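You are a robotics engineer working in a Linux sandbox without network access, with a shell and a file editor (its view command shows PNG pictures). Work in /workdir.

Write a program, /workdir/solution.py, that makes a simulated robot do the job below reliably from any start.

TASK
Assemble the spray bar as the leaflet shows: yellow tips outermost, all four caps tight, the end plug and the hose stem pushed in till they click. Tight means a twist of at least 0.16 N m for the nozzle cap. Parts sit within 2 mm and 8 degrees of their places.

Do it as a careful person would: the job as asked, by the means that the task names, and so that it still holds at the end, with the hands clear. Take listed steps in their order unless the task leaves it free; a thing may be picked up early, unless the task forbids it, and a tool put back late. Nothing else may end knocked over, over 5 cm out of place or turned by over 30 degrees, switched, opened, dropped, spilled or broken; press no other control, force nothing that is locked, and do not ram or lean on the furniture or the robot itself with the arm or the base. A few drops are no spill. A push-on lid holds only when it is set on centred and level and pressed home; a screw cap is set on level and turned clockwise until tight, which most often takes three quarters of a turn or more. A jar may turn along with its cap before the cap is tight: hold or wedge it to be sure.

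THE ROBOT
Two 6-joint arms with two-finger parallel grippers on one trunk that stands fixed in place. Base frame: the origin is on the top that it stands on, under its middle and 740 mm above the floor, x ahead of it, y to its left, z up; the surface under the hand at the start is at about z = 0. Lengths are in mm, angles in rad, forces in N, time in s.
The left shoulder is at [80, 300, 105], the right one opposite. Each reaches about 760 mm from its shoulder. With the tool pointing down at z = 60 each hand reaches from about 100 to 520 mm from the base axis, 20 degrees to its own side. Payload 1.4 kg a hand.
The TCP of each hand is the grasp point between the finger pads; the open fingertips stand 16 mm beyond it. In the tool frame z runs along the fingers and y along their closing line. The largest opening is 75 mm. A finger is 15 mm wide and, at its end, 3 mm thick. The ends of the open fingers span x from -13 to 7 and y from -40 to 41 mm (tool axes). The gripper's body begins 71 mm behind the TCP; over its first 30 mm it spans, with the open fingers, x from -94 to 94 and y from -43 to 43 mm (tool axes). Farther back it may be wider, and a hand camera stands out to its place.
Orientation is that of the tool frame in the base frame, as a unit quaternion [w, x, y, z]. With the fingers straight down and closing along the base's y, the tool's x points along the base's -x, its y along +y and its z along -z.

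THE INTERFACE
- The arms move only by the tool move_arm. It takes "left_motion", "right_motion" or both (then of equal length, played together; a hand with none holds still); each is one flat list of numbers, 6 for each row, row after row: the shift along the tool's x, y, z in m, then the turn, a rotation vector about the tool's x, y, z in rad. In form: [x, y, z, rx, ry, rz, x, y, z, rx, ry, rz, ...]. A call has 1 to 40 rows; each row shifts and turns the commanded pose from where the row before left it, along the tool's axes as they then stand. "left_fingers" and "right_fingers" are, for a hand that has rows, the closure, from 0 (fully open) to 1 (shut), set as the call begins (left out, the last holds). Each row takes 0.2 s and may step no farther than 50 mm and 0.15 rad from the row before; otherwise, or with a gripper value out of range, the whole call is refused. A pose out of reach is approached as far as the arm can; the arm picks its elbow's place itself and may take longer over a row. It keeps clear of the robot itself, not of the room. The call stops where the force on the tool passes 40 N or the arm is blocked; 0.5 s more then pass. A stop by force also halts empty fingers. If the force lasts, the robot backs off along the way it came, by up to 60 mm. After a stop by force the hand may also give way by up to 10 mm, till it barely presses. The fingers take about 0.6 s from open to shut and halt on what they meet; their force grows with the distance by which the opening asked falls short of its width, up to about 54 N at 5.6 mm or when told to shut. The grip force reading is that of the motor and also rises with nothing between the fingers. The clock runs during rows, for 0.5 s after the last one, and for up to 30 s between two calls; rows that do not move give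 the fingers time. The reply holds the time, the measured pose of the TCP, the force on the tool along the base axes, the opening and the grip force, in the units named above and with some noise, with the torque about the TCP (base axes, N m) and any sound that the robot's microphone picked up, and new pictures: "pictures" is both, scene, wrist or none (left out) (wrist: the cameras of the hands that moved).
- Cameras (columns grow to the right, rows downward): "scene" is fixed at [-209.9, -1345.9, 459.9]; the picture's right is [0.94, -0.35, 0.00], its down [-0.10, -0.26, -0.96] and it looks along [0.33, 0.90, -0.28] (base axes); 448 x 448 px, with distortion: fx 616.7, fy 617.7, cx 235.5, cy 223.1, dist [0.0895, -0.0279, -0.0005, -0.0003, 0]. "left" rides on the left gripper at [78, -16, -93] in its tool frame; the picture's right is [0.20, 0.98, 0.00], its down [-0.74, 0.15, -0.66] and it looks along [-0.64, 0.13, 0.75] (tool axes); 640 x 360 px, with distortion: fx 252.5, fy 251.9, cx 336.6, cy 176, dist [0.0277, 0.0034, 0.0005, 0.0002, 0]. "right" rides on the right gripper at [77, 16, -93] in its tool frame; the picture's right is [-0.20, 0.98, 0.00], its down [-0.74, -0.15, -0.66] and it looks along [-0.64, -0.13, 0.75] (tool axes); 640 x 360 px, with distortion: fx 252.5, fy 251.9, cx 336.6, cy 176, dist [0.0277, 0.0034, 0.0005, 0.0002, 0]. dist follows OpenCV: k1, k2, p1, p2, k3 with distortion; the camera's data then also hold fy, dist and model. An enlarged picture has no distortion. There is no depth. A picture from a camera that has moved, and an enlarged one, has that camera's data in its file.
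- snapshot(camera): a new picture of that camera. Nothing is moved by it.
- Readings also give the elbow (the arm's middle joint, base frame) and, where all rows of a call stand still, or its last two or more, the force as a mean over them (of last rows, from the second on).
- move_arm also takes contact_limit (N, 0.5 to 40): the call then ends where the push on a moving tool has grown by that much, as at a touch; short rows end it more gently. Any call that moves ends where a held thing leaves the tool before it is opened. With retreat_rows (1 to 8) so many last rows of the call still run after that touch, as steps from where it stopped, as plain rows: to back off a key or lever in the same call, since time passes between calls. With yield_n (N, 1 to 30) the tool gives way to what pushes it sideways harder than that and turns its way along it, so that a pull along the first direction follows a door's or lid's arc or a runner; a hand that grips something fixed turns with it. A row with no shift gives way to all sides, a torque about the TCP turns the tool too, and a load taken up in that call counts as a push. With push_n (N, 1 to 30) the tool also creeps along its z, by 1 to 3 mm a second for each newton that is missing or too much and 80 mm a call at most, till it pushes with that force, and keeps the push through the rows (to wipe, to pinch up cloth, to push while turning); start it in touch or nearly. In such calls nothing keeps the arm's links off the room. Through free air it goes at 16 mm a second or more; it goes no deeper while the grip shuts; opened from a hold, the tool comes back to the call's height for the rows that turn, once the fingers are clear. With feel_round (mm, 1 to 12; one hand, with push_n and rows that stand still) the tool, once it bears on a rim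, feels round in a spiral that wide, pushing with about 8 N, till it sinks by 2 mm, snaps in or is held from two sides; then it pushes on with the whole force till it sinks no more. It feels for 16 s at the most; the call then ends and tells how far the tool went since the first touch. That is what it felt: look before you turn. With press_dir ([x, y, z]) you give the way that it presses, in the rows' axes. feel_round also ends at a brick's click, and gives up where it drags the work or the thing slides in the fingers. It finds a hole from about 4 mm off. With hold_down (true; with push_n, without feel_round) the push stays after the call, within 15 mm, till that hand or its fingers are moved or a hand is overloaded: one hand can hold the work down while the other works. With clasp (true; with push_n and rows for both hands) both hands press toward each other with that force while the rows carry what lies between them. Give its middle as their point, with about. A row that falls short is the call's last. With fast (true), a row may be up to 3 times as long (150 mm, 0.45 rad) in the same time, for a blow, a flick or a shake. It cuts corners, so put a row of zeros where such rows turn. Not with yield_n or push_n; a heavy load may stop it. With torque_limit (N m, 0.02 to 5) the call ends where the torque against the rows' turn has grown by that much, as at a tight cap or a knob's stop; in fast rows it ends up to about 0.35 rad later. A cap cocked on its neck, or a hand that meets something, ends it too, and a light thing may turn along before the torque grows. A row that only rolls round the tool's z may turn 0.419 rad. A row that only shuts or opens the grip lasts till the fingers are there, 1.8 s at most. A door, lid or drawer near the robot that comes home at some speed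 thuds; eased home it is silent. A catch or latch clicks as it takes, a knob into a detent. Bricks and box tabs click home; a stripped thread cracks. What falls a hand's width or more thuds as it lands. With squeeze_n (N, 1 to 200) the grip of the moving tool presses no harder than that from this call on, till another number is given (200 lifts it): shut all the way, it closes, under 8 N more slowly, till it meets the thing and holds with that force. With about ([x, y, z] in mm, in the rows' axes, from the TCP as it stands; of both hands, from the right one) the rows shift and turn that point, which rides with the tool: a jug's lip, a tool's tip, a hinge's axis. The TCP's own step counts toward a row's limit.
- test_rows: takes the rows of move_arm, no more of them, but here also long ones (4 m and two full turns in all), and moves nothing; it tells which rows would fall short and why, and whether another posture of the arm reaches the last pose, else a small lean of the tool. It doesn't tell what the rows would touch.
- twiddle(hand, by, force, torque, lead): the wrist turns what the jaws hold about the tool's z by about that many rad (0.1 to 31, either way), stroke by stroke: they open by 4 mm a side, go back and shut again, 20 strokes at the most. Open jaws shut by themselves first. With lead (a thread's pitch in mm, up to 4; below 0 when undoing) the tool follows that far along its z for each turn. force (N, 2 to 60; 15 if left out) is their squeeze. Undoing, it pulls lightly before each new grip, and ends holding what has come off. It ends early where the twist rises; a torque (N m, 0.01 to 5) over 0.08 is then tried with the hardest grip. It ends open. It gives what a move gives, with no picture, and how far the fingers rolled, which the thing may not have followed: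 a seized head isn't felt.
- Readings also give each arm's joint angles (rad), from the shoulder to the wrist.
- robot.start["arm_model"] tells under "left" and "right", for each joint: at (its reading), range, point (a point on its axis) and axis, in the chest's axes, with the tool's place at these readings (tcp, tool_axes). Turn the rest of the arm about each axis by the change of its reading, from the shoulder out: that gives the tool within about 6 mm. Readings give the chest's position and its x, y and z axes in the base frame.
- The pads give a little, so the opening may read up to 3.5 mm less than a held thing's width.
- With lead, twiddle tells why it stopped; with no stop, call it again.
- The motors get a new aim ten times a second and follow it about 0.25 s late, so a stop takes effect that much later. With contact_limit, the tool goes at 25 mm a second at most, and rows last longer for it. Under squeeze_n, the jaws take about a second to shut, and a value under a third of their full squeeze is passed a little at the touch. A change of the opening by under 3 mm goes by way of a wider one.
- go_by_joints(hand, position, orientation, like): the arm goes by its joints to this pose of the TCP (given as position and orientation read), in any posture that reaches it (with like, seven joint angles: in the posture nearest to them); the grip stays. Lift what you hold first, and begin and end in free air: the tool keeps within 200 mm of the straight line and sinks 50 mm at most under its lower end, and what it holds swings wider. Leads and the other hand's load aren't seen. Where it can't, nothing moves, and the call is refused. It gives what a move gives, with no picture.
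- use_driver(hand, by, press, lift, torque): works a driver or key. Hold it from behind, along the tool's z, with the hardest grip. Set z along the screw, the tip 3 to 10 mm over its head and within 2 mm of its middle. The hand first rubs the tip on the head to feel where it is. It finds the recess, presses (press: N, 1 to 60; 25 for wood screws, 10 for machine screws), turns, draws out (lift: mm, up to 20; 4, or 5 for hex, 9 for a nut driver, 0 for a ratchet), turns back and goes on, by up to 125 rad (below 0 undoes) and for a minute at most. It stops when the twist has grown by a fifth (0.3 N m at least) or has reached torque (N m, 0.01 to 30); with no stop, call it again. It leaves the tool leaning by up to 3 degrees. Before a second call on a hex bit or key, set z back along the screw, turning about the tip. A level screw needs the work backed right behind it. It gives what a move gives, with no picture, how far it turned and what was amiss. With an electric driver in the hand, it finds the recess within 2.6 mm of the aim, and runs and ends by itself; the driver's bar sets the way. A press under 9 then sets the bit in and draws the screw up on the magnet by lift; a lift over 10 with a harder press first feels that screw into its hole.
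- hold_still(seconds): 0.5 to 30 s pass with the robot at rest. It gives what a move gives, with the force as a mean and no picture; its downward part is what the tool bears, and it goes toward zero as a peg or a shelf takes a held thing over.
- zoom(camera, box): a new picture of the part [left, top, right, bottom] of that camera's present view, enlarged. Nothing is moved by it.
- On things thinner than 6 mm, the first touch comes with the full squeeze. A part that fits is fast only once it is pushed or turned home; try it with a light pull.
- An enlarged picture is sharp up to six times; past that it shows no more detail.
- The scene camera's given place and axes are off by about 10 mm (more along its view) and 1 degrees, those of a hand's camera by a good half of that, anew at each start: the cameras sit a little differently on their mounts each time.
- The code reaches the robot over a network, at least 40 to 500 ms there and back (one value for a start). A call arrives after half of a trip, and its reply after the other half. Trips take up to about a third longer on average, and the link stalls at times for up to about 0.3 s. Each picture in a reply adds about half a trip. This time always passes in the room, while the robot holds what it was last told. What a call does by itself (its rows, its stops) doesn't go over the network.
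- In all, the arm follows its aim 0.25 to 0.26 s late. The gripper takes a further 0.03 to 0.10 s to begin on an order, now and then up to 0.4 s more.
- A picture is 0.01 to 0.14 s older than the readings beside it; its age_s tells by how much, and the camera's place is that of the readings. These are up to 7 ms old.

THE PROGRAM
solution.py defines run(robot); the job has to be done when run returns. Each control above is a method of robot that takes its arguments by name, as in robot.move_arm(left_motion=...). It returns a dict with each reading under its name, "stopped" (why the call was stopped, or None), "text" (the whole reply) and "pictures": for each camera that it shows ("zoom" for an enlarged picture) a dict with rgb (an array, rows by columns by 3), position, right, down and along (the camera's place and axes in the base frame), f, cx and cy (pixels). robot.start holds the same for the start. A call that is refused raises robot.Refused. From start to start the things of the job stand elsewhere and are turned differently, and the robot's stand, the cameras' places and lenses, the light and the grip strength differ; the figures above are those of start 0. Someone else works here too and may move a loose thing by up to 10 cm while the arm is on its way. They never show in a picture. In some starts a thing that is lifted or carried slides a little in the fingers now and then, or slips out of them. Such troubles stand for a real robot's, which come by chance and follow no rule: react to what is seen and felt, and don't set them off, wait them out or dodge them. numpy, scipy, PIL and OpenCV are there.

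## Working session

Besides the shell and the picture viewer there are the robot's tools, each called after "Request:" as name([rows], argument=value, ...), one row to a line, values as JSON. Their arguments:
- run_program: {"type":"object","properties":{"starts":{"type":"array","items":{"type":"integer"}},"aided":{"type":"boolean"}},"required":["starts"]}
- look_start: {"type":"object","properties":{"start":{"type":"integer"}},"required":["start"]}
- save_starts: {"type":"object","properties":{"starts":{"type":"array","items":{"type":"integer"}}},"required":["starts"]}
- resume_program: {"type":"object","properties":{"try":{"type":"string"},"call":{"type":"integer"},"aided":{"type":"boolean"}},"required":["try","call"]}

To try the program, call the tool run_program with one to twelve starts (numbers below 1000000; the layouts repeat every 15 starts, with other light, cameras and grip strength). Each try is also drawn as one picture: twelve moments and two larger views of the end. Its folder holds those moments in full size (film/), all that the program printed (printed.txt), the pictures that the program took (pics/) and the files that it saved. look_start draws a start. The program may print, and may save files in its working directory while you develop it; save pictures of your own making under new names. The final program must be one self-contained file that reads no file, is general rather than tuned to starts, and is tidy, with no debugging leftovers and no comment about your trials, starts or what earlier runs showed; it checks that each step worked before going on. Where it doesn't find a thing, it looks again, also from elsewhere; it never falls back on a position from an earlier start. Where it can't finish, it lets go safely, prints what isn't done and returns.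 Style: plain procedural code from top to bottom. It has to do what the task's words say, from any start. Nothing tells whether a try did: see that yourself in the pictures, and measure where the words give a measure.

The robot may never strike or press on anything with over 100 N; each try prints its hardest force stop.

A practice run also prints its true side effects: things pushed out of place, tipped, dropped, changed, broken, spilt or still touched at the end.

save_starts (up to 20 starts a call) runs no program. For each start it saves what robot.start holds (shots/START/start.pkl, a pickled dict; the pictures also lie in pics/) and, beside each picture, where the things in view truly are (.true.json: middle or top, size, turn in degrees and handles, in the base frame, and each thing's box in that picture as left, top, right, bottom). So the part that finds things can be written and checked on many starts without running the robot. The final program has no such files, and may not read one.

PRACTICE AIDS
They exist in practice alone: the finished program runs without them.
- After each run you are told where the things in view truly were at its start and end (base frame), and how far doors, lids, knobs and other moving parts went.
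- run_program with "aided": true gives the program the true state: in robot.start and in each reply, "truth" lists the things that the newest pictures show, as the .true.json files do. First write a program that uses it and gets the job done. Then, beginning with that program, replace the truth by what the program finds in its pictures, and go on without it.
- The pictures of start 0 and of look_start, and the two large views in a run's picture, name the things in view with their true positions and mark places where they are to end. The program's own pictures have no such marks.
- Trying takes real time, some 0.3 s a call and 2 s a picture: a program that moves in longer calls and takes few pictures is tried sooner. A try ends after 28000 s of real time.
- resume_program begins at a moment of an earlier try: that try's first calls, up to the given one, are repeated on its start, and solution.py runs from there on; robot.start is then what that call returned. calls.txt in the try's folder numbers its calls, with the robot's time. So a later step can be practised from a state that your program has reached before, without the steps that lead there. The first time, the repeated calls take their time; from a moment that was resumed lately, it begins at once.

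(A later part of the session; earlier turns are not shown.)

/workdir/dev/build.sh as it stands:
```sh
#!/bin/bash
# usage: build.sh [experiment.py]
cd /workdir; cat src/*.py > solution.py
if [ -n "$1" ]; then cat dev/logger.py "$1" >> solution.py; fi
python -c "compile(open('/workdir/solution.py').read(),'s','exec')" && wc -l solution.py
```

```bash
cd /workdir; cat src/70_plan.py src/75_handle.py
```

```text
# ---------------------------------------------------------------- planning a grip
# A grip is the pose of the tool in the part's frame: a spin about the part's axis and a lean about the closing line.
# A goal is the pose that a part is to take, the way out of it, and how far along that way the part enters.

# Where along the part the fingers hold it, its width there, and how far toward its leading end they may reach.
HOLD = {'filter': (26., 17.5, 23.), 'tip': (15., 12., 11.), 'cap': (13., 30., 6.), 'plug': (24., 23., 16.),
        'stem': (24., 23., 16.)}
FINGER_END = np.array([(5.4, 0, 16), (-6.3, 0, 16)])
SPINS = np.arange(24) * np.pi / 12
USUAL_LEAN = 0.15


def tool_on(part, spin, lean):
    """The pose of the tool that holds the part where it now is."""
    along, width, limit = HOLD[part['kind']]
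    axes = tool_axes(spin, lean)
    position = along * UP - axes @ [0., 0., 11.]
    position += UP * max(0., limit - (FINGER_END @ axes.T + position)[:, 2].min())
    position, axes = part['position'] + part['axes'] @ position, part['axes'] @ axes
    ground = part['position'][2] + lowest_point(part['kind'], part['axes'])
    corners = np.vstack([FINGER_END + [0, side * (width / 2 + 6), 0] for side in (-1, 1)])
    return position + UP * max(0., ground + 1.5 - (corners @ axes.T + position)[:, 2].min()), axes


def in_hand_for(part, spin, lean):
    return relative(tool_on(part, spin, lean), (part['position'], part['axes'] @ rot_z(spin)))


def opening_for(kind):
    return HOLD[kind][1] + 12.


def column_cost(job, solids, hand, poses, balls, least):
    """What speaks against taking the tool through these poses; infinite if it is out of reach or too tight."""
    if (balls[:, :3] @ poses[0][1][2] + poses[0][0][2] - 1.25 * balls[:, 3]).min() < 0:
        return np.inf
    path, gap, above_table = [], np.inf, [column[1:] for column in solids]
    for position, axes in poses:
        path.append(joints_for(job, hand, position, axes, 0.035))
        if path[-1] is None:
            return np.inf
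    for q in path:
        gap = min(gap, arm_clearance(job, above_table, hand, q, balls))
        if gap < least:
            return np.inf
    room_left = min(np.minimum(q - JOINT_LOW, JOINT_HIGH - q).min() for q in path)
    return 4 * np.exp(-gap / 3) + np.exp(-gap / 12) + np.exp(-room_left / 0.06) + 2 * np.exp(-path[0][2] / 0.4)


def misses_near(job, point):
    return [axes for place, axes in job['misses'] if norm((place - point)[:2]) < 25]


def sight_cost(job, solids, hand, pose, point):
    """What speaks against looking at a point from this pose: things in the way, and failures from there before."""
    camera = pose[0] + pose[1] @ CAMERA_PLACE[hand]
    line = point + np.outer(np.arange(14, 110, 6), unit(camera - point))
    failures = sum(np.exp(-norm(turn_vector(axes.T @ pose[1])) / 0.5) for axes in misses_near(job, point))
    return 2 * np.clip(1 - distances(solids, line).min() / 7, 0, 1.5) + 3 * failures


def best_pick(job, solids, hand, part, lean, least):
    """The cost and spin of the best grip with that lean."""
    balls, best = hand_balls(hand, opening_for(part['kind'])), (np.inf, 0.)
    for spin in SPINS:
        axes = part['axes'] @ tool_axes(spin, lean)
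        wings = abs(wrap(spin, np.pi)) if part['kind'] == 'cap' and part['known'] else 0.
        cost = 3 * abs(axes[2, 1]) + wings
        if axes[2, 2] > -0.6 or abs(axes[2, 1]) > 0.52 or wings > 0.55 or cost > best[0]:
            continue
        position = tool_on(part, spin, lean)[0]
        cost += column_cost(job, solids, hand, [(position + rise * UP, axes) for rise in (0, 12, 25, 45)], balls, least)
        if cost < best[0]:
            cost += sight_cost(job, solids, hand, (position + 15 * UP, axes), middle_of(part) + 4 * UP)
            best = min(best, (cost, spin))
    return best


def setting_poses(goal, in_hand, spin):
    """The tool's poses from just short of the part's seat back to where it waits before going in."""
    return [holding_at(in_hand, goal['position'] + back * goal['out'], goal['axes'] @ rot_z(spin))
            for back in (2, goal['entry'] + 5, goal['entry'] + 18)]


def best_setting(job, solids, hand, kind, goal, in_hand, least):
    """The cost and spin of the best way to set a held part at its goal."""
    balls, best = hand_balls(hand, HOLD[kind][1] + 8), (np.inf, 0.)
    for spin in SPINS:
        poses = setting_poses(goal, in_hand, spin)
        roll = abs(poses[0][1][2, 1])
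        if poses[0][1][2, 2] > -0.25 or roll > 0.52 or 2 * roll > best[0]:
            continue
        cost = 2 * roll + column_cost(job, solids, hand, poses, balls, least)
        if cost < best[0]:
            cost += sight_cost(job, solids, hand, poses[1], goal['position'] + (goal['entry'] + 4) * goal['out'])
            best = min(best, (cost, spin))
    return best


def leans_for(part):
    """The leans worth trying, each with its cost, the cheapest first."""
    if is_upright(part):
        return [(3 * abs(lean - USUAL_LEAN), lean) for lean in (USUAL_LEAN, 0.3, 0., 0.45, -0.2, 0.6)]
    tilt = angle_between(part['axes'][:, 2], UP)
    return sorted((2 * abs(lean - USUAL_LEAN), wrap(lean + side * tilt)) for side in (-1, 1)
                  for lean in (USUAL_LEAN, 0.35, 0.55, 0.7, 0.8, -0.1, -0.3, -0.45, -0.58))


def plan_move(job, part, goals, least):
    """The cheapest way for one hand to take the part to one of the goals."""
    solids, best = room(job, part), dict(cost=np.inf)
    for lean_cost, lean in leans_for(part):
        for hand in SIDE:
            if lean_cost + 1 >= best['cost']:
                continue
            cost, spin = best_pick(job, solids, hand, part, lean, least)
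            for goal in goals:
                total = lean_cost + cost + norm(goal['position'] - part['position']) / 200
                if total + 0.5 < best['cost']:
                    total += best_setting(job, solids, hand, part['kind'], goal, in_hand_for(part, spin, lean), least)[0]
                    best = min(best, dict(cost=total, hand=hand, spin=spin, lean=lean, goal=goal), key=lambda p: p['cost'])
    return best


def table_goals(job, part, tilt, near):
    """Poses at this tilt on free parts of the table, those nearest to a point first."""
    spots = np.array([(x, y, 12.) for x in range(130, 460, 40) for y in range(-420, 421, 40)])
    gaps = distances([column[1:] for column in room(job, part)], spots).min(0)
    chosen = []
    for spot in sorted(spots[gaps > 42], key=lambda spot: norm(spot - near)):
        if all(norm(spot - other) > 60 for other in chosen):
            chosen.append(spot)
            for heading in np.arange(0, 2 * np.pi, np.pi / 6) if tilt else [0.]:
                axes = rot_z(heading) @ rot_y(tilt)
                position = (spot - axes[:, 2] * LENGTH[part['kind']] / 2) * [1, 1, 0] - lowest_point(part['kind'], axes) * UP
                yield dict(place=None, position=position, axes=axes, out=UP, entry=10.)


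def plan_relay(job, part, goals, least):
    """The cheapest way to lay the part where a second grip takes it to a goal, or else nearer to both arms."""
    solids, kind = room(job, part), part['kind']
    upside_down = part['axes'][2, 2] < -0.9
    tilt = 0. if is_upright(part) else 2. if upside_down else LYING_TILT[kind]
    model = dict(part, position=-lowest_point(kind, rot_y(tilt)) * UP, axes=rot_y(tilt), known=False)
    firsts, seconds = [], []
    for hand in SIDE:
        picks = [(best_pick(job, solids, hand, part, lean, least), cost, lean) for cost, lean in leans_for(part)]
        picks = sorted((cost + pick[0], hand, pick[1], lean) for pick, cost, lean in picks if pick[0] < np.inf)
        firsts += picks if upside_down else picks[:2]
        seconds += sorted((cost + min(best_setting(job, solids, hand, kind, goal, in_hand_for(model, np.pi * (lean < -1), lean), least)[0]
                                      for goal in goals), hand, lean) for cost, lean in leans_for(model))[:4]
    middle, best, found = np.array([200., 0., 0.]), dict(cost=np.inf), 0
    for goal in table_goals(job, part, tilt, (middle + goals[0]['position'] + part['position']) / 3):
        there = dict(model, position=goal['position'], axes=goal['axes'])
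        onward = min([cost + best_pick(job, solids, hand, there, lean, least)[0] for cost, hand, lean in seconds if cost < np.inf]
                     + [30 + norm(goal['position'] - middle) / 30])
        for cost, hand, spin, lean in firsts:
            if cost + onward < best['cost']:
                cost += onward + best_setting(job, solids, hand, kind, goal, in_hand_for(part, spin, lean), least)[0]
                best = min(best, dict(cost=cost, hand=hand, spin=spin, lean=lean, goal=goal), key=lambda p: p['cost'])
        found += best['cost'] < 30
        if found > (60 if tilt else 5):
            break
    return best


def plan_for(job, part, goals):
    """The plan for a part: straight to a goal where that is easy, else by way of the table; None if there is none."""
    for least in (2., 0., -2.):
        plan = plan_move(job, part, goals, least)
        if plan['cost'] > 11 and part['known']:
            relay = plan_relay(job, part, goals, least)
            plan = relay if relay['cost'] < plan['cost'] else plan
        if plan['cost'] < np.inf:
            return plan
    return None


def viewpoint(job, part):
    """The hand and pose from which the part is best seen."""
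    solids, options = room(job), []
    for hand in SIDE:
        for spin in SPINS:
            for back in (0., 50.):
                axes = tool_axes(spin, USUAL_LEAN)
                pose = middle_of(part) * [1, 1, 0] + (70 + back) * UP + back * axes[:, 0] * [1, 1, 0], axes
                cost = back / 25 + column_cost(job, solids, hand, [pose], hand_balls(hand, 50.), 6.)
                if cost < np.inf:
                    options.append((cost + sight_cost(job, solids, hand, pose, middle_of(part) + 4 * UP), hand, pose))
    return min(options, key=lambda option: option[0])[1:] if options else None


# ---------------------------------------------------------------- moving one hand

def fingers_to(hand, opening):
    return {hand + '_fingers': float(np.clip(1 - opening / 75, 0, 1))}


def set_fingers(job, hand, opening, **options):
    call(job, 'move_arm', **{hand + '_motion': [0.] * 18}, **fingers_to(hand, opening), **options)


def line_to(job, hand, position, axes, step):
    """Joint angles along the straight line from the hand's pose to this one."""
    start, start_axes = hand_pose(job, hand)
    swing = turn_vector(axes @ start_axes.T)
    shares = np.linspace(0, 1, int(max(norm(position - start) / step, norm(swing) / 0.1)) + 2)[1:]
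    path = [joints_for(job, hand, start + share * (position - start), turn(share * swing) @ start_axes, -0.15)
            for share in shares]
    return [joints_now(job, hand)] + [q for q in path if q is not None]


def shift_by(job, hand, shift, step=6.):
    position, axes = hand_pose(job, hand)
    return play(job, {hand: line_to(job, hand, position + shift, axes, step)})


def run_up(job, hand, position, axes, way):
    """Joint angles that end at the pose with every joint moving as it will along way: no slack is left to take up."""
    goal, behind = (joints_for(job, hand, position - back * way, axes, -0.1) for back in (0, 8))
    if goal is None or behind is None:
        return None
    travel = np.where(goal - behind < -0.001, -1, 1) * np.maximum(np.abs(goal - behind), 0.013)
    return [goal - share * travel for share in (1, 1, 0.6, 0.3, 0.1, 0)]


def approach(job, hand, position, axes, way):
    """Go to a pose close by."""
    tail = run_up(job, hand, position, axes, way)
    if tail:
        play(job, {hand: sweep(hand, joints_now(job, hand), tail[0]) + tail[1:]})


def park(job, hand):
    if np.abs(joints_now(job, hand) - sided(hand, PARKED)).max() > 0.1:
        play(job, {hand: way_to(job, hand, sided(hand, PARKED), job['reply'][hand + '_width'])})


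def travel(job, hand, position, axes, way, opening=None):
    """Go to a pose from anywhere, with the other arm out of the way."""
    park(job, 'left' if hand == 'right' else 'right')
    tail = run_up(job, hand, position, axes, way)
    if tail:
        width = max(job['reply'][hand + '_width'], opening or 0)
        play(job, {hand: way_to(job, hand, tail[0], width) + tail[1:]}, **(fingers_to(hand, opening) if opening else {}))


# ---------------------------------------------------------------- taking and letting go

def is_holding(job, hand):
    part = job['held'][hand]
    return part is not None and HOLD[part['kind']][1] - 7 < job['reply'][hand + '_width'] < HOLD[part['kind']][1] + 14


def note_miss(job, hand, point):
    job['misses'].append((point, hand_pose(job, hand)[1]))
    note('MISS')  # DEV


def close_on(job, hand, part, squeeze):
    """Grip the part and note how it sits in the hand; tell whether the fingers met it."""
    set_fingers(job, hand, 0, squeeze_n=squeeze)
    position, axes = relative(hand_pose(job, hand), (part['position'], part['axes']))
    if part['kind'] in ('filter', 'tip'):
        axes = axes @ rot_z(np.arctan2(-axes[1, 0], axes[1, 1]))
    part['in hand'] = position - [0, position[1] + HOLD[part['kind']][0] * axes[1, 2], 0], axes
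    job['held'][hand] = part
    note('  gripped', job['reply'][hand + '_width'], job['reply'][hand + '_finger_force'], part['in hand'][0] + HOLD[part['kind']][0] * axes[:, 2])  # DEV
    return is_holding(job, hand)


def let_go(job, hand, rise=25.):
    part = job['held'][hand]
    set_fingers(job, hand, max(job['reply'][hand + '_width'], HOLD[part['kind']][1]) + 12)
    job['held'][hand] = None
    shift_by(job, hand, rise * UP)


def take(job, part, plan):
    """From above the part: line up, go down, grip and lift. Tells whether the part is in the hand."""
    hand, grip = plan['hand'], (plan['spin'], plan['lean'])
    position, axes = tool_on(part, *grip)
    top = np.vstack(placed(SHAPE[part['kind']], part['position'], part['axes']))[:, 2].max()
    rise = max(6., top + 4 - (FINGER_END @ axes.T + position)[:, 2].min()) * UP
    for tries_left in range(4, -1, -1):
        position, axes = tool_on(part, *grip)
        approach(job, hand, position + rise, axes, -UP)
        if not refit(job, hand, part):
            return False
        miss = tool_on(part, *grip)[0] - hand_pose(job, hand)[0]
        note('  pick miss', miss + rise)  # DEV
        if norm(miss[:2]) < (1.3 if tries_left > 1 else 2.5):
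            break
    else:
        return False
    for _ in range(2):
        shift_by(job, hand, miss * UP, 3.)
        if not refit(job, hand, part):
            shift_by(job, hand, rise + 15 * UP)
            return False
        miss = tool_on(part, *grip)[0] - hand_pose(job, hand)[0]
        note('  at grip', miss)  # DEV
        if miss[2] > -1.5:
            break
    if close_on(job, hand, part, 30):
        shift_by(job, hand, 45 * UP)
    if not is_holding(job, hand):
        let_go(job, hand)
    return is_holding(job, hand)


def measure_held(job, view, part):
    """Measure how the part sits between the fingers, where it may have slid; tell whether it was made out."""
    hand, layers = view['hand'], layers_of(part['colour'])
    errors, fingers = job['errors'][hand], finger_shape(job['reply'][hand + '_width'])
    own = dict(view, place=CAMERA_PLACE[hand] + errors[MOUNT], axes=turn(errors[MOUNT_TURN]) @ camera_axes(hand))
    position, axes = part['in hand']
    fit = fit_shape(own, layers, position, axes, (1.5, 1., 1.5), (0.015, 0.02, 0.1), 3.5, fingers)
    if fit['match'] < 0.7:
        for x, z, tilt in itertools.product((0, -6, 6), (0, -6, 6), (0, -0.3, 0.3)):
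            turned = rot_y(tilt) @ axes
            slid = position + HOLD[part['kind']][0] * (axes[:, 2] - turned[:, 2]) + [x, 0, z]
            trial = fit_shape(own, layers, slid, turned, (4., 1., 4.), (0.03, 0.15, 0.2), 5., fingers)
            fit = trial if trial['match'] * trial['seen'] > 1.15 * fit['match'] * fit['seen'] else fit
    show(own, 'held', [(layers, fit)], fingers)  # DEV
    note('  held', fit['position'] - position, np.degrees(turn_vector(axes.T @ fit['axes'])), round(fit['match'], 2), round(fit['seen']))  # DEV
    if fit['match'] > 0.5:
        part['in hand'] = fit['position'], fit['axes']
    return fit['match'] > 0.5


def held_pose(job, hand, q=None):
    position, axes = true_hand(hand, job['errors'][hand], joints_now(job, hand) if q is None else q)
    offset, attitude = job['held'][hand]['in hand']
    return position + axes @ offset, axes @ attitude


def carry(job, hand, goal):
    """Take the held part to where it waits before going in; tell whether it got there."""
    part = job['held'][hand]
    for least in (1., -2.):
        cost, spin = best_setting(job, room(job, part), hand, part['kind'], goal, part['in hand'], least)
        if cost < np.inf:
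            travel(job, hand, *setting_poses(goal, part['in hand'], spin)[2], -goal['out'])
            return is_holding(job, hand)
    return False


def lay_down(job, hand, goal):
    """Lower the held part onto the table under it and let go."""
    part = job['held'][hand]
    measure_held(job, close_up(job, hand, np.vstack(placed(SHAPE[part['kind']], *held_pose(job, hand))), 8.), part)
    position, axes = hand_pose(job, hand)
    own, own_axes = held_pose(job, hand)
    swing = turn(np.cross(own_axes[:, 2], goal['axes'][:, 2]))
    approach(job, hand, goal['position'] + 8 * UP + swing @ (position - own), swing @ axes, -UP)
    own, own_axes = held_pose(job, hand)
    shift_by(job, hand, -(own[2] + lowest_point(part['kind'], own_axes) + 2) * UP, 2.5)
    part['position'], part['axes'] = held_pose(job, hand)
    let_go(job, hand, 40.)
    note('laid down', part['position'], part['axes'][:, 2])  # DEV


def put_aside(job, hand):
    """Lay the held part on the nearest free spot that the hand can reach, in whichever way it can rest."""
    part, here = job['held'][hand], hand_pose(job, hand)[0]
    for tilt in sorted({0. if part['kind'] in ('filter', 'tip', 'cap') else HALF, LYING_TILT[part['kind']]}):
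        for goal in table_goals(job, part, tilt, here):
            if best_setting(job, room(job, part), hand, part['kind'], goal, part['in hand'], 4.)[0] < 6:
                if carry(job, hand, goal):
                    lay_down(job, hand, goal)
                return
```

```bash
cd /workdir; cat src/80_fitting.py src/90_main.py; cat dev/lib.py dev/m.py dev/resume.py dev/full.py
```

```text
# ---------------------------------------------------------------- fitting a part to the bar

PORT_DEPTH = 12.1     # how deep a plug or stem sits once it has clicked
CAP_TRAVEL = 5.5      # how far a cap sinks along its thread
CAP_TWIST = 0.4       # N m; well above the 0.16 that counts as tight
WIDE = 58.            # an opening that clears the wings of a cap


def goal_for(job, kind, place):
    """The seat of a part, with the outlines that mark the spot in the seat's own frame."""
    origin, axes = job['bar']
    if kind in ('plug', 'stem'):
        out = axes @ [0, np.sign(PORT_PLACES[place][1]), 0]
        return dict(place=place, position=origin + axes @ PORT_PLACES[place] - PORT_DEPTH * out, axes=pointing(out), out=out,
                    entry=PORT_DEPTH, layers=[(placed(PORT, PORT_DEPTH * UP, np.eye(3)), place, 0, PORT_DEPTH + 1)])
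    sunk, entry = {'filter': (22., 22.), 'tip': (-2., 6.), 'cap': (2.5, 25.5)}[kind]
    layers = [(placed(SOCKET, sunk * UP, np.eye(3)), 'brass', sunk - 15, sunk + 1)]
    if kind != 'filter':
        layers.append((placed([FILTER_RING], (sunk - 22) * UP, np.eye(3)), 'green', sunk - 1, sunk + 9))
    if kind == 'cap':
        colour = 'yellow' if place in (0, 3) else 'red'
        layers.append((placed(SHAPE['tip'][1:], (sunk + 2) * UP, np.eye(3)), colour, sunk + 7, sunk + 24))
    return dict(place=place, position=origin + axes @ SOCKET_PLACES[place] - sunk * UP, axes=np.eye(3), out=UP, entry=entry,
                layers=layers)


def look_at_both(job, hand, goal):
    """One picture of the held part and its goal: the view, the part's pose and what hides the goal; or None."""
    part = job['held'][hand]
    target = [piece for layer in goal['layers'] for piece in placed(layer[0][:1], goal['position'], goal['axes'])]
    view = close_up(job, hand, np.vstack(placed(SHAPE[part['kind']], *held_pose(job, hand)) + target), 6.)
    if not measure_held(job, view, part):
        return None
    pose = held_pose(job, hand, view['q'])
    return view, pose, placed(SHAPE[part['kind']], *pose) + own_fingers(job, view)


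def line_up(job, hand, goal, aim):
    """Bring the held part onto the goal's axis, or aim mm off it toward the camera, just before it enters.

    Returns how far it then is from its seat, or None if that fails."""
    out, wait = goal['out'], goal['entry'] + 5
    for tries_left in range(5, -1, -1):
        seen = is_holding(job, hand) and look_at_both(job, hand, goal)
        if not seen:
            return None
        view, pose, hiding = seen
        fits = [fit_shape(view, goal['layers'], goal['position'], goal['axes'], reach / 2, 0.001, reach, hiding) for reach in (4., 8.)]
        fit = fits[0] if fits[0]['match'] > min(0.75, fits[1]['match'] - 0.1) else fits[1]
        show(view, 'goal', [(goal['layers'], fit)], hiding)  # DEV
        note('  goal', fit['position'], round(fit['match'], 2), round(fit['seen']))  # DEV
        if fit['match'] < 0.55:
            return None
        goal['position'] = fit['position']
        target = goal['position'] + aim * unit(np.cross(out, np.cross(view['place'] - goal['position'], out)))
        distance = (pose[0] - target) @ out
        aside, askew = pose[0] - target - distance * out, np.cross(pose[1][:, 2], out)
        note('  aside', aside, 'gap', round(distance - goal['entry'], 1), 'askew', round(np.degrees(norm(askew)), 1))  # DEV
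        slack = 1. if tries_left > 2 else 1.8
        if norm(aside) < 0.8 * slack and norm(askew) < 0.03 * slack and distance < wait + 4 * slack:
            return distance
        position, axes = hand_pose(job, hand)
        approach(job, hand, target + wait * out + turn(askew) @ (position - pose[0]), turn(askew) @ axes, -out)
    return None


def port_gap(job, hand, goal):
    """How far the held plug or stem still stands out from its seat, by its place against the port's ring."""
    seen = look_at_both(job, hand, goal)
    if not seen:
        return np.inf
    view, pose, hiding = seen
    fit = fit_shape(view, goal['layers'], pose[0] - goal['out'], goal['axes'], 0.3 + 3 * np.abs(goal['out']), 0.001, 3., hiding)
    show(view, 'port', [(goal['layers'], fit)], hiding)  # DEV
    note('  port gap', pose[0] - fit['position'], round(fit['match'], 2))  # DEV
    return (pose[0] - fit['position']) @ goal['out'] if fit['match'] > 0.55 else np.inf


def push_in(job, hand, goal, distance):
    """Push the lined-up part home; if it doesn't get there, draw it out again. Tells whether it is home.

    The arm is soft: each push adds what is still missing to the lead of its command, and that lead is the force."""
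    out, clicks = goal['out'], goal['place'] in PORT_PLACES
    start, axes = hand_pose(job, hand)
    target, sent, home = start - (distance + (4. if clicks else 2.)) * out, 0., False
    for push in range(10 if clicks else 4):
        sent += (hand_pose(job, hand)[0] - target) @ out
        reply = play(job, {hand: line_to(job, hand, target, axes, 2.5)})
        gone = (start - hand_pose(job, hand)[0]) @ out
        home = 'snap' in reply['text'] or 'click' in reply['text'] if clicks else gone > distance - 1.2
        note('  push', round(distance - gone, 1), 'lead', round(sent - gone, 1), reply[hand + '_force'], home, reply['stopped'])  # DEV
        on_rim = push > 0 and distance - gone > goal['entry'] - 2
        if home or on_rim or reply['stopped'] or sent - gone > (55 if clicks else 20):
            break
    if not reply['stopped'] and sent - gone > 4:
        shift_by(job, hand, (sent - gone) * out, 4.)
    if clicks:
        gap = port_gap(job, hand, goal)
        home = home or gap < 1.
    else:
        home = gone > distance - 3
    if not home and is_holding(job, hand):
        shift_by(job, hand, (gone + 6) * out, 3.)
    return home and is_holding(job, hand)


def insert(job, hand, goal):
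    """Set the held part into its seat, with new tries a little to either side; tell whether it is in."""
    for aim in (0., 1.3, -1.3):
        distance = line_up(job, hand, goal, aim)
        if distance is None:
            return False
        if push_in(job, hand, goal, distance):
            return True
    return False


def is_seated(job, hand, part, goal):
    """Whether the part, let go, is seen in its seat."""
    found = refit(job, hand, part)
    note('  seated', found, part['position'] - goal['position'], truth_near(job, middle_of(part)))  # DEV
    return found and norm(part['position'] - goal['position']) < 4 and (part['position'] - goal['position']) @ goal['out'] < 3


# ---------------------------------------------------------------- screwing a cap down

def outward(hand, point):
    """The heading from an arm's foot to a point: the middle of the range that the hand can turn through there."""
    return np.arctan2(*(point - arm_foot(hand))[1::-1])


def heading_of(hand, point, axes):
    """The heading of a tool, counted from outward."""
    return wrap(np.arctan2(-axes[0, 1], axes[1, 1]) - outward(hand, point))


def turn_round(job, hand, cap, pose, heading, opening, **options):
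    """Turn the hand, which is to have this pose, about the cap's axis to a heading or as far as there is room."""
    centre, solids, balls = cap['position'], room(job, cap), hand_balls(hand, opening)
    angle = heading - heading_of(hand, centre, pose[1])
    path = [joints_now(job, hand)]
    for a in np.linspace(0, angle, int(abs(angle) / 0.12) + 2)[1:]:
        q = joints_for(job, hand, centre + rot_z(a) @ (pose[0] - centre), rot_z(a) @ pose[1], 0.03)
        if q is None or arm_clearance(job, solids, hand, q, balls) < -2:
            break
        path += sweep(hand, path[-1], q)[1:]
    return play(job, {hand: path}, **options) if len(path) > 1 else job['reply']


def stroke(job, hand, cap):
    """Turn the held cap clockwise as far as the wrist goes, and open; returns the turn and whether the cap resisted."""
    position, axes = hand_pose(job, hand)
    first, resisted = heading_of(hand, cap['position'], axes), False
    if first > 0.1 - HALF:
        reply = turn_round(job, hand, cap, (position - UP, axes), -HALF, HOLD['cap'][1], torque_limit=CAP_TWIST)
        resisted = 'torque' in (reply['stopped'] or '')
    turned = first - heading_of(hand, cap['position'], hand_pose(job, hand)[1])
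    cap['axes'] = rot_z(-turned) @ cap['axes']
    note('  stroke', round(np.degrees(turned)), resisted, job['reply'][hand + '_moment'], job['reply'][hand + '_force'], job['reply'][hand + '_width'], job['reply']['stopped'])  # DEV
    set_fingers(job, hand, WIDE)
    job['held'][hand] = None
    return turned, resisted


def round_cap(cap, hand, heading):
    """The pose of the tool round a cap on its socket."""
    return tool_on(dict(cap, axes=np.eye(3)), outward(hand, cap['position']) + heading, USUAL_LEAN)


def swing_to(job, hand, cap, heading):
    """Turn the open hand round the cap to a heading."""
    now = heading_of(hand, cap['position'], hand_pose(job, hand)[1])
    turn_round(job, hand, cap, round_cap(cap, hand, now), heading, WIDE)


def grip_again(job, hand, cap):
    """Swing back and grip the cap between its wings; tell whether it is held."""
    wings = np.arctan2(cap['axes'][1, 0], cap['axes'][0, 0]) - outward(hand, cap['position'])
    heading = wrap(wings - 0.3, np.pi) + 0.3
    swing_to(job, hand, cap, heading)
    for tries_left in range(2, -1, -1):
        found = refit(job, hand, cap)
        wings = np.arctan2(cap['axes'][1, 0], cap['axes'][0, 0]) - outward(hand, cap['position'])
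        position, axes = round_cap(cap, hand, heading + wrap(wings - heading, np.pi) / 2)
        miss = position - hand_pose(job, hand)[0]
        note('  regrip', found, cap['position'], miss, round(np.degrees(wrap(wings - heading, np.pi))))  # DEV
        if not tries_left or norm(miss) < 2.5:
            break
        play(job, {hand: line_to(job, hand, position, axes, 3.)})
    return close_on(job, hand, cap, 200)


def leave_cap(job, hand, cap):
    swing_to(job, hand, cap, 0.)
    shift_by(job, hand, 38 * UP)


def screw_down(job, hand, cap, goal):
    """Turn the cap that was just set on, stroke by stroke, until it is down and resists; tell whether it does."""
    nearer = 'left' if goal['position'][1] > 0 else 'right'
    total, resisted = stroke(job, hand, cap)
    if hand != nearer or abs(hand_pose(job, hand)[1][2, 2]) < 0.93:
        shift_by(job, hand, 38 * UP)
        hand = nearer
        position, axes = round_cap(cap, hand, 0.)
        travel(job, hand, position + 32 * UP, axes, -UP, WIDE)
        refit(job, hand, cap)
        play(job, {hand: line_to(job, hand, *round_cap(cap, hand, 0.), 4.)})
    tight = False
    for _ in range(9):
        if not grip_again(job, hand, cap):
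            set_fingers(job, hand, WIDE)
            job['held'][hand] = None
            continue
        turned, resisted = stroke(job, hand, cap)
        total += turned
        tight = resisted and total > 3.3 * np.pi
        if tight:
            break
    leave_cap(job, hand, cap)
    found = refit(job, hand, cap)
    note('  cap done', tight, round(np.degrees(total)), found, cap['position'] - goal['position'], truth_near(job, middle_of(cap)))  # DEV
    return tight


# ---------------------------------------------------------------- the job
# The leaflet's steps in their order: the colour of the parts and the places that take them.

STEPS = (('green', (0, 1, 2, 3)), ('yellow', (0, 3)), ('red', (1, 2)), ('black', (0, 1, 2, 3)),
         ('orange', ('orange',)), ('blue', ('blue',)))


def open_places(job, colour, places):
    filled = [part['place'] for part in job['parts'] if part['colour'] == colour]
    return [place for place in places if place not in filled]


def give_up_on(job, hand, part):
    """Forget where a part was, so that it is searched for."""
    note('LOST', part['colour'], job['reply']['stopped'])  # DEV
    if job['held'][hand]:
        let_go(job, hand)
    job['lost'] = True
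    for either in SIDE:
        park(job, either)


def look_closer(job, part):
    """Go and see how a part lies."""
    found = viewpoint(job, part)
    if found is None:
        job['misses'].append((middle_of(part), np.eye(3)))
        return give_up_on(job, 'left', part)
    hand, pose = found
    travel(job, hand, *pose, -UP, 50.)
    if not examine(job, hand, part):
        note_miss(job, hand, middle_of(part))
        give_up_on(job, hand, part)


def fetch(job, part, plan):
    """Pick the part up as planned, if it still lies as was thought; tell whether it is in the hand."""
    hand, thought = plan['hand'], dict(part)
    position, axes = tool_on(part, plan['spin'], plan['lean'])
    travel(job, hand, position + 40 * UP, axes, -UP, opening_for(part['kind']))
    if not examine(job, hand, part):
        note_miss(job, hand, middle_of(part))
        give_up_on(job, hand, part)
        return False
    if part['kind'] == 'cap' and part['axes'][:, 0] @ thought['axes'][:, 0] < 0:
        part['axes'] = part['axes'] @ rot_z(np.pi)
    change = norm(turn_vector(thought['axes'].T @ part['axes']))
    if change > 0.2 or norm(middle_of(part) - middle_of(thought)) > 6 or (part['kind'] == 'cap' and not thought['known']):
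        return False
    if not take(job, part, plan):
        note_miss(job, hand, middle_of(part))
        return False
    return True


def deliver(job, hand, part, goal):
    """Take the held part to its goal and see that it is well in place there."""
    if not carry(job, hand, goal) or (goal['place'] is not None and not insert(job, hand, goal)):
        if is_holding(job, hand):
            note_miss(job, hand, goal['position'])
            shift_by(job, hand, 15 * goal['out'])
            put_aside(job, hand)
        if job['held'][hand]:
            give_up_on(job, hand, part)
        return
    if goal['place'] is None:
        return lay_down(job, hand, goal)
    spin = held_pose(job, hand)[1]
    part.update(position=goal['position'], axes=turn(np.cross(spin[:, 2], goal['out'])) @ spin, place=goal['place'])
    if part['kind'] == 'cap':
        part['faulty'] = not screw_down(job, hand, part, goal)
        return
    let_go(job, hand)
    if not is_seated(job, hand, part, goal):
        note('NOT SEATED')  # DEV


def fill(job, colour, places):
    """Fit a part of that colour at each of the places; tell whether all are filled."""
    for _ in range(4 * len(places) + 10):
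        free = open_places(job, colour, places)
        if not free:
            break
        if job['lost']:
            search(job)
        loose = [part for part in job['parts'] if part['colour'] == colour and part['place'] is None]
        if not loose:
            break
        part = max(loose, key=lambda p: abs(p['position'][1] - job['bar'][0][1]) - 200 * len(misses_near(job, middle_of(p))) + 900 * p['known'])
        t = time.process_time()  # DEV
        plan = (part['known'] or is_upright(part)) and plan_for(job, part, [goal_for(job, KIND[colour], place) for place in free])
        note('PLAN', colour, part['position'], part['axes'][:, 2], plan and (round(plan['cost'], 1), plan['hand'], round(plan['spin'], 2), round(plan['lean'], 2), plan['goal']['place'], plan['goal']['position']), round(time.process_time() - t, 1))  # DEV
        if not plan:
            if part['known']:
                job['misses'].append((middle_of(part), np.eye(3)))
            look_closer(job, part)
        elif fetch(job, part, plan):
            deliver(job, plan['hand'], part, plan['goal'])
    return not open_places(job, colour, places) and not any(part.get('faulty') for part in job['parts'])


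def new_job(robot):
    start = robot.start
    return dict(robot=robot, reply=start, rounds=0, lens={}, marks=[], parts=[], misses=[], bar=None, lost=False,
                held={hand: None for hand in SIDE},
                mount={hand: relative(read_pose(start, hand), given_pose(start['pictures'][hand])) for hand in SIDE},
                errors={hand: np.zeros(len(ERROR_SD)) for hand in SIDE},
                prior={hand: (np.zeros(len(ERROR_SD)), ERROR_SD.copy()) for hand in SIDE})


def assemble(job):
    if not map_station(job):
        return
    for colour, places in STEPS:
        if not fill(job, colour, places):
            break
    for hand in SIDE:
        park(job, hand)


def report(job):
    undone = [f'{colour} {KIND[colour]} at {place}' for colour, places in STEPS for place in open_places(job, colour, places)]
    undone += [f"{part['kind']} at {part['place']} is not sure to be home" for part in job['parts'] if part.get('faulty')]
    print('Not done: ' + '; '.join(undone) if undone else 'The spray bar is assembled.')


def run(robot):
    job = new_job(robot)
    assemble(job)
    report(job)
import glob,pickle,sys,time
sys.path.insert(0,'/workdir/dev')
for f in sorted(glob.glob('/workdir/src/*.py')): exec(compile(open(f).read(),f,'exec'))
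from mont import mont
np.set_printoptions(precision=2, suppress=True, linewidth=170)
def note(*a): pass
def show(*a): pass
def truth_near(*a): pass
def load(d):
    L=pickle.load(open(glob.glob('/workdir/runs/'+d)[0]+'/log.pkl','rb'))
    for n,k,r in L:
        for p in r.get('pictures',{}).values():
            if p['rgb'].ndim<3: p['rgb']=cv2.imdecode(p['rgb'],1)
    return L
def rawview(p,white=None):
    rgb=p['rgb']; white=white_of(rgb) if white is None else white
    return dict(rgb=rgb.astype(np.float32)*np.float32(0.6/white),white=white,place=np.array(p['position'],float),axes=Rotation.from_matrix(np.array([p['right'],p['down'],p['along']],float).T).as_matrix(),
        f=np.array([p['f'],p.get('fy',p['f'])],float),centre=np.array([p['cx'],p['cy']],float),dist=np.array(p.get('dist',np.zeros(5)),float),cache={})
def img(v): return np.ascontiguousarray(np.clip(v['rgb']*255,0,255).astype(np.uint8))
def draw(im,v,shape,p,R,col=(255,0,255),hiding=(),k=1):
    pts,_=outline(v,shape,p,R,hiding)
    for u in project(v,pts@R.T+p): cv2.circle(im,tuple(np.round(((u+.5)*k-.5)*8).astype(int)),8,col,-1,cv2.LINE_AA,3)
    return im
def frame(axis,spin=0.):
    z=unit(axis); x=np.cross([0,1.,0],z) if abs(z[2])>0.9 else np.cross(UP,z); x=unit(x)
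    return np.c_[x,np.cross(z,x),z]@rot_z(spin)
def views(L):
    out=[]; wh={}
    for i,(n,k,r) in enumerate(L):
        for c,p in r.get('pictures',{}).items():
            h=k['camera'] if c=='zoom' else c
            if h=='scene': continue
            v=rawview(p,wh.get(h) if c=='zoom' else None); wh[h]=v['white']
            R=v['axes']@camera_axes(h).T; v['qcam']=inverse(h,v['place']-R@CAMERA_PLACE[h],R,-0.05)
            if c!='zoom': v['qtool']=inverse(h,*read_pose(r,h),-0.05)
            v.update(hand=h,i=i,zoom=c=='zoom',truth=r.get('truth'),p=p); out.append(v)
    return out
def truths(L):
    T={}
    for n,k,r in L:
        for t in r.get('truth',[]): T[tuple(t['centre'])]=t
    return list(T.values())
def survey_views(s):
    L=load(f'00[78]_start{s}'); V=[v for v in views(L) if not v['zoom'] and v['qcam'] is not None and v['i']<=19]
    for v in V: v['q']=v['qcam']; v['slopes']=camera_slopes(v['hand'],v['q'])
    return L,V
def mosaic(V,z,xs,ys):
    G=np.stack(np.meshgrid(xs,ys,indexing='ij')+[np.full((len(xs),len(ys)),z)],-1) if False else np.dstack([*np.meshgrid(xs,ys,indexing='ij'),np.full((len(xs),len(ys)),float(z))])
    S=[]
    for h in SIDE:
        W=[v for v in V if v['hand']==h]; fm=cv2.dilate((np.percentile([v['rgb'].mean(2) for v in W],80,axis=0)<0.42).astype(np.uint8),np.ones((9,9)))
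        for v in W:
            u=project(v,G).astype(np.float32); im=cv2.remap(v['rgb'],u[...,0],u[...,1],cv2.INTER_LINEAR)
            d=G-v['place']; ok=in_picture(v,u)&(cv2.remap(fm,u[...,0],u[...,1],cv2.INTER_NEAREST)==0)&((d@v['axes'][:,2])>30)&(-d[...,2]/np.linalg.norm(d,axis=2)>0.6)
            im[~ok]=np.nan; S.append(im)
    import warnings; warnings.simplefilter('ignore')
    return np.nan_to_num(np.nanmedian(S,0))
def mapped(s):
    L,V=survey_views(s); S=[x for v in V for x in spots_of(v)]
    job=dict(errors=rough_errors(V,S),prior={h:(np.zeros(len(ERROR_SD)),ERROR_SD.copy()) for h in SIDE}); settle_views(job['errors'],V)
    job['marks']=[mark_of(g) for g in gather(S) if len(g)>1]
    adjust(job,3); job['m']=[measure_mount(job,h,V) for h in SIDE]; adjust(job,6); settle_views(job['errors'],V)
    return L,V,job
def loadjob(d,idx=None):
    L=load(d); job=pickle.load(open(glob.glob('/workdir/runs/'+d)[0]+'/job.pkl','rb')); V=[]
    job.setdefault('mount',{h:(CAMERA_PLACE[h],camera_axes(h)) for h in SIDE}); job.setdefault('misses',[])
    for i,(n,k,r) in enumerate(L):
        if idx is not None and i not in idx: continue
        for c,p in r.get('pictures',{}).items():
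            h=k['camera'] if c=='zoom' else c
            if h=='scene': continue
            v=view_of(job,h,p,job['lens'][h]['white'] if c=='zoom' else None); v.update(i=i,zoom=c=='zoom'); V.append(v)
    return L,V,job
def label(im,t): cv2.putText(im,str(t),(5,22),0,0.7,(255,0,255),2); return im
def joint_fit(W,make,p0,pos,axes,free_sd,view_sd=0.3,iters=5,reach=3):
    """make(params)->layers; shared position + per-view shift"""
    from scipy.optimize import least_squares
    p=np.array(p0,float); n=len(p); pos=np.array(pos,float); off=np.zeros((len(W),3))
    def sd(h,P):
        e=np.roll(h,-1,0)-h; l=np.linalg.norm(e,axis=1,keepdims=True); k=l[:,0]>1e-6; nn=np.c_[e[:,1],-e[:,0]][k]/l[k]; return (P@nn.T-(h[k]*nn).sum(1)).max(1)
    for it in range(iters):
        Ed=[]
        for v,o in zip(W,off):
            sc=v['f'][0]/((pos-v['place'])@v['axes'][:,2]); e=[]
            for sh,col,lo,hi in make(p):
                pt,nr=outline(v,sh,pos+o,axes); k=(pt[:,2]>=lo)&(pt[:,2]<=hi); pt,nr=pt[k],nr[k]
                if len(pt)==0: e.append(np.zeros((0,2))); continue
                u=project(v,pt@axes.T+pos+o); of,fl=find_edges(tint(v,col),u,nr,max(reach*0.55**it,0.6)*sc); k=fl>0.25*np.percentile(fl,70)
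                e.append((u+nr*of[:,None])[k])
            Ed.append((sc,e))
        def res(x):
            out=[(x[:n]-p0)/free_sd,x[n+3:]/view_sd]; Ly=make(x[:n])
            for j,(v,(sc,e)) in enumerate(zip(W,Ed)):
                P=x[n:n+3]+x[n+3+3*j:n+6+3*j]
                for (sh,*_),ee in zip(Ly,e):
                    if len(ee): out.append(np.min([sd(hull_of(v,pc@axes.T+P)[1],ee) for pc in sh],0)/sc/0.1)
            return np.concatenate(out)
        o=least_squares(res,np.r_[p,pos,off.ravel()],loss='soft_l1',f_scale=1.0+2*(it<2),max_nfev=8,diff_step=None); p=o.x[:n]; pos=o.x[n:n+3]; off=o.x[n+3:].reshape(-1,3)
    ims=[]
    for v,o_ in zip(W,off):
        im=img(v)
        for sh,*_ in make(p): draw(im,v,sh,pos+o_,axes)
        ims.append(im)
    return p,pos,off,ims,np.median(abs(o.fun))*0.1
def drawbox(im,v,c,R,lo,hi,col=(255,0,255),k=1):
    P=box_piece(*zip(lo,hi))@R.T+c
    for i in range(8):
        for j in (1,2,4):
            if not i&j:
                X=np.linspace(P[i],P[i|j],12)
                if ((X-v['place'])@v['axes'][:,2]).min()>20: cv2.polylines(im,[np.round(((project(v,X)+.5)*k-.5)*8).astype(np.int32)],False,col,1,cv2.LINE_AA,3)
import sys,glob,cv2,numpy as np
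d=glob.glob('/workdir/runs/'+sys.argv[1])[0]; fs=sorted(glob.glob(d+'/dbg_*.jpg'))
sel=[]
for a in sys.argv[3:]:
    if a[0].isdigit():
        lo,_,hi=a.partition('-'); sel+=[f for f in fs if int(lo)<=int(f.split('dbg_')[1][:3])<=int(hi or lo)]
    else: sel+=[f for f in fs if a in f.split('dbg_')[1]]
n=int(sys.argv[2]); w=1600//n; h=w*9//16
ims=[cv2.resize(cv2.imread(f),(w,h),interpolation=cv2.INTER_AREA) for f in sel]
while len(ims)%n: ims.append(np.zeros((h,w,3),np.uint8))
cv2.imwrite('/tmp/m.png',np.vstack([np.hstack(ims[i:i+n]) for i in range(0,len(ims),n)])); print(len(sel))
import sys,pickle,base64,zlib,glob
job=pickle.load(open(glob.glob('/workdir/runs/'+sys.argv[1])[0]+'/job.pkl','rb'))
for h in job['lens']: job['lens'][h]={k:v for k,v in job['lens'][h].items() if k in ('f','centre','dist','white')}
job['marks']=[]
print("SAVED=%r\ndef restore(job):\n    import base64,zlib\n    job.update(pickle.loads(zlib.decompress(base64.b64decode(SAVED))))\n"%base64.b64encode(zlib.compress(pickle.dumps(job))))
```

```bash
cd /workdir; dev/build.sh dev/full.py
```

```text
1884 solution.py
```

Request:
run_program(starts=[10,4,7,0], aided=true)

```text
start 10: the program ran to its end; ended at 1094 s after 432 calls; force stops 0; side effects: none; picture: runs/013_start10/film.png
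truly, at the start (base frame, mm): tip filter middle [263.0, -86.0, 15.0], turned -14.0 degrees; spray tip middle [263.0, 259.0, 11.0], turned 22.0 degrees; tip filter middle [271.0, 57.0, 15.0], turned 143.0 degrees; spray tip middle [389.0, -174.0, 11.0], turned -161.0 degrees; tip filter middle [219.0, 350.0, 15.0], turned -42.0 degrees; spray tip middle [412.0, 147.0, 11.0], turned -125.0 degrees; tip filter middle [161.0, -163.0, 15.0], turned -129.0 degrees; spray tip middle [118.0, -5.0, 11.0], turned -155.0 degrees; nozzle cap middle [197.0, 423.0, 11.0], turned 15.0 degrees; nozzle cap middle [422.0, 212.0, 11.0], turned 3.0 degrees; nozzle cap middle [427.0, -4.0, 11.0], turned 106.0 degrees; nozzle cap middle [322.0, -325.0, 11.0], turned 158.0 degrees; end plug middle [279.0, 329.0, 10.0], turned -124.0 degrees; hose stem middle [517.0, -218.0, 10.0], turned 107.0 degrees; spray bar leaflet middle [611.0, 84.0, 133.0], turned -90.0 degrees; clogged screen middle [410.0, -640.0, 25.0], turned -90.0 degrees
truly, at the end (base frame, mm): tip filter middle [340.0, 1.0, 69.0], turned 61.0 degrees; spray tip middle [340.0, 157.0, 89.0], turned -38.0 degrees; tip filter middle [340.0, 79.0, 69.0], turned -173.0 degrees; spray tip middle [340.0, 1.0, 89.0], turned -41.0 degrees; spray tip middle [340.0, 79.0, 89.0], turned -111.0 degrees; tip filter middle [340.0, -77.0, 69.0], turned -85.0 degrees; spray tip middle [340.0, -77.0, 89.0], turned -140.0 degrees; nozzle cap middle [340.0, 157.0, 79.0], turned -30.0 degrees; nozzle cap middle [340.0, 79.0, 79.0], turned -14.0 degrees; nozzle cap middle [340.0, 1.0, 79.0], turned 91.0 degrees; end plug middle [340.0, 210.0, 40.0], turned 1.0 degrees; hose stem middle [340.0, -139.0, 40.0], turned 7.0 degrees; clear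 strainer dome middle [230.0, -660.0, 29.0], turned -90.0 degrees; blue ring nut middle [320.0, -640.0, 9.0], turned -90.0 degrees; clogged screen middle [410.0, -640.0, 25.0], turned -90.0 degrees
The spray bar is assembled.

start 4: the program ran to its end; ended at 983 s after 421 calls; force stops 0; side effects: none; picture: runs/013_start4/film.png
truly, at the start (base frame, mm): tip filter middle [31.0, 142.0, 15.0], turned 98.0 degrees; tip filter middle [182.0, 211.0, 15.0], turned -135.0 degrees; spray tip middle [377.0, -441.0, 11.0], turned -117.0 degrees; tip filter middle [457.0, -209.0, 15.0], turned 18.0 degrees; spray tip middle [449.0, -25.0, 11.0], turned -124.0 degrees; tip filter middle [81.0, -152.0, 15.0], turned 41.0 degrees; spray tip middle [404.0, -28.0, 11.0], turned -78.0 degrees; nozzle cap middle [253.0, 241.0, 11.0], turned 157.0 degrees; nozzle cap middle [103.0, -65.0, 11.0], turned -102.0 degrees; nozzle cap middle [247.0, -432.0, 11.0], turned -81.0 degrees; nozzle cap middle [383.0, -297.0, 11.0], turned -55.0 degrees; end plug middle [382.0, 258.0, 10.0], turned -97.0 degrees; hose stem middle [434.0, -331.0, 10.0], turned 142.0 degrees; spray bar leaflet middle [595.0, -92.0, 133.0], turned -87.0 degrees
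truly, at the end (base frame, mm): tip filter middle [340.0, -21.0, 69.0], turned 142.0 degrees; spray tip middle [340.0, -177.0, 89.0], turned 111.0 degrees; tip filter middle [340.0, 57.0, 69.0], turned 179.0 degrees; spray tip middle [339.0, -99.0, 89.0], turned 62.0 degrees; tip filter middle [340.0, -177.0, 69.0], turned -42.0 degrees; spray tip middle [340.0, -21.0, 89.0], turned -139.0 degrees; tip filter middle [340.0, -99.0, 69.0], turned 41.0 degrees; spray tip middle [340.0, 57.0, 89.0], turned -123.0 degrees; nozzle cap middle [340.0, 57.0, 79.0], turned 136.0 degrees; nozzle cap middle [340.0, -21.0, 79.0], turned -74.0 degrees; nozzle cap middle [340.0, -177.0, 79.0], turned 71.0 degrees; nozzle cap middle [340.0, -99.0, 79.0], turned -118.0 degrees; end plug middle [340.0, 114.0, 38.0], turned 105.0 degrees; hose stem middle [340.0, -240.0, 40.0], turned 165.0 degrees; clear strainer dome middle [230.0, -760.0, 29.0], turned -90.0 degrees; blue ring nut middle [320.0, -740.0, 9.0], turned -90.0 degrees
The spray bar is assembled.

start 7: the program ran to its end; ended at 2312 s after 605 calls; force stops 0; side effects: none; picture: runs/013_start7/film.png
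truly, at the start (base frame, mm): tip filter middle [463.0, -80.0, 15.0], turned -7.0 degrees; spray tip middle [430.0, -232.0, 11.0], turned 43.0 degrees; tip filter middle [274.0, -59.0, 15.0], turned -130.0 degrees; spray tip middle [248.0, 107.0, 11.0], turned 116.0 degrees; tip filter middle [127.0, -110.0, 15.0], turned -11.0 degrees; spray tip middle [293.0, -123.0, 11.0], turned -55.0 degrees; tip filter middle [122.0, 49.0, 15.0], turned -163.0 degrees; spray tip middle [61.0, -151.0, 11.0], turned 108.0 degrees; nozzle cap middle [462.0, 285.0, 11.0], turned -74.0 degrees; nozzle cap middle [163.0, -37.0, 11.0], turned 130.0 degrees; end plug middle [242.0, 258.0, 10.0], turned -88.0 degrees; hose stem middle [510.0, -279.0, 10.0], turned 162.0 degrees; spray bar leaflet middle [610.0, -17.0, 133.0], turned -92.0 degrees
truly, at the end (base frame, mm): tip filter middle [340.0, -177.0, 69.0], turned 39.0 degrees; spray tip middle [340.0, -176.0, 89.0], turned 164.0 degrees; spray tip middle [248.0, 107.0, 11.0], turned 116.0 degrees; tip filter middle [340.0, -99.0, 69.0], turned -26.0 degrees; spray tip middle [340.0, -99.0, 89.0], turned 65.0 degrees; tip filter middle [340.0, -21.0, 69.0], turned -101.0 degrees; spray tip middle [339.0, 57.0, 89.0], turned 19.0 degrees; nozzle cap middle [462.0, 285.0, 11.0], turned -74.0 degrees; nozzle cap middle [163.0, -37.0, 11.0], turned 130.0 degrees; nozzle cap middle [281.0, -378.0, 11.0], turned -95.0 degrees; nozzle cap middle [510.0, -412.0, 11.0], turned 69.0 degrees; end plug middle [242.0, 258.0, 10.0], turned -88.0 degrees; hose stem middle [510.0, -279.0, 10.0], turned 162.0 degrees; clear strainer dome middle [230.0, -760.0, 29.0], turned -90.0 degrees; blue ring nut middle [320.0, -740.0, 9.0], turned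 -90.0 degrees
Not done: red tip at 2; black cap at 0; black cap at 1; black cap at 2; black cap at 3; orange plug at orange; blue stem at blue

start 0: the program ran to its end; ended at 1471 s after 606 calls; force stops 0; side effects: none; picture: runs/013_start0/film.png
truly, at the start (base frame, mm): tip filter middle [416.0, 106.0, 15.0], turned 86.0 degrees; spray tip middle [258.0, -244.0, 8.0], turned 47.0 degrees; tip filter middle [301.0, -49.0, 15.0], turned -117.0 degrees; spray tip middle [276.0, -568.0, 11.0], turned 135.0 degrees; tip filter middle [432.0, -108.0, 15.0], turned -137.0 degrees; spray tip middle [368.0, -427.0, 11.0], turned 80.0 degrees; tip filter middle [275.0, 15.0, 15.0], turned 47.0 degrees; spray tip middle [259.0, -181.0, 11.0], turned 159.0 degrees; nozzle cap middle [163.0, -314.0, 11.0], turned 174.0 degrees; nozzle cap middle [180.0, -172.0, 11.0], turned 14.0 degrees; hose stem middle [364.0, -552.0, 10.0], turned 170.0 degrees; spray bar leaflet middle [603.0, -139.0, 133.0], turned -86.0 degrees
truly, at the end (base frame, mm): spray tip middle [340.0, -326.0, 89.0], turned -146.0 degrees; tip filter middle [340.0, -249.0, 69.0], turned -21.0 degrees; spray tip middle [340.0, -249.0, 89.0], turned -105.0 degrees; tip filter middle [340.0, -327.0, 69.0], turned -94.0 degrees; spray tip middle [339.0, -171.0, 89.0], turned -129.0 degrees; tip filter middle [340.0, -171.0, 69.0], turned 48.0 degrees; spray tip middle [340.0, -93.0, 89.0], turned -51.0 degrees; nozzle cap middle [340.0, -93.0, 79.0], turned -60.0 degrees; nozzle cap middle [340.0, -171.0, 79.0], turned -136.0 degrees; nozzle cap middle [340.0, -327.0, 79.0], turned 75.0 degrees; nozzle cap middle [340.0, -249.0, 79.0], turned 31.0 degrees; end plug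 middle [340.0, -36.0, 38.0], turned 104.0 degrees; hose stem middle [340.0, -389.0, 40.0], turned 179.0 degrees
The spray bar is assembled.
```

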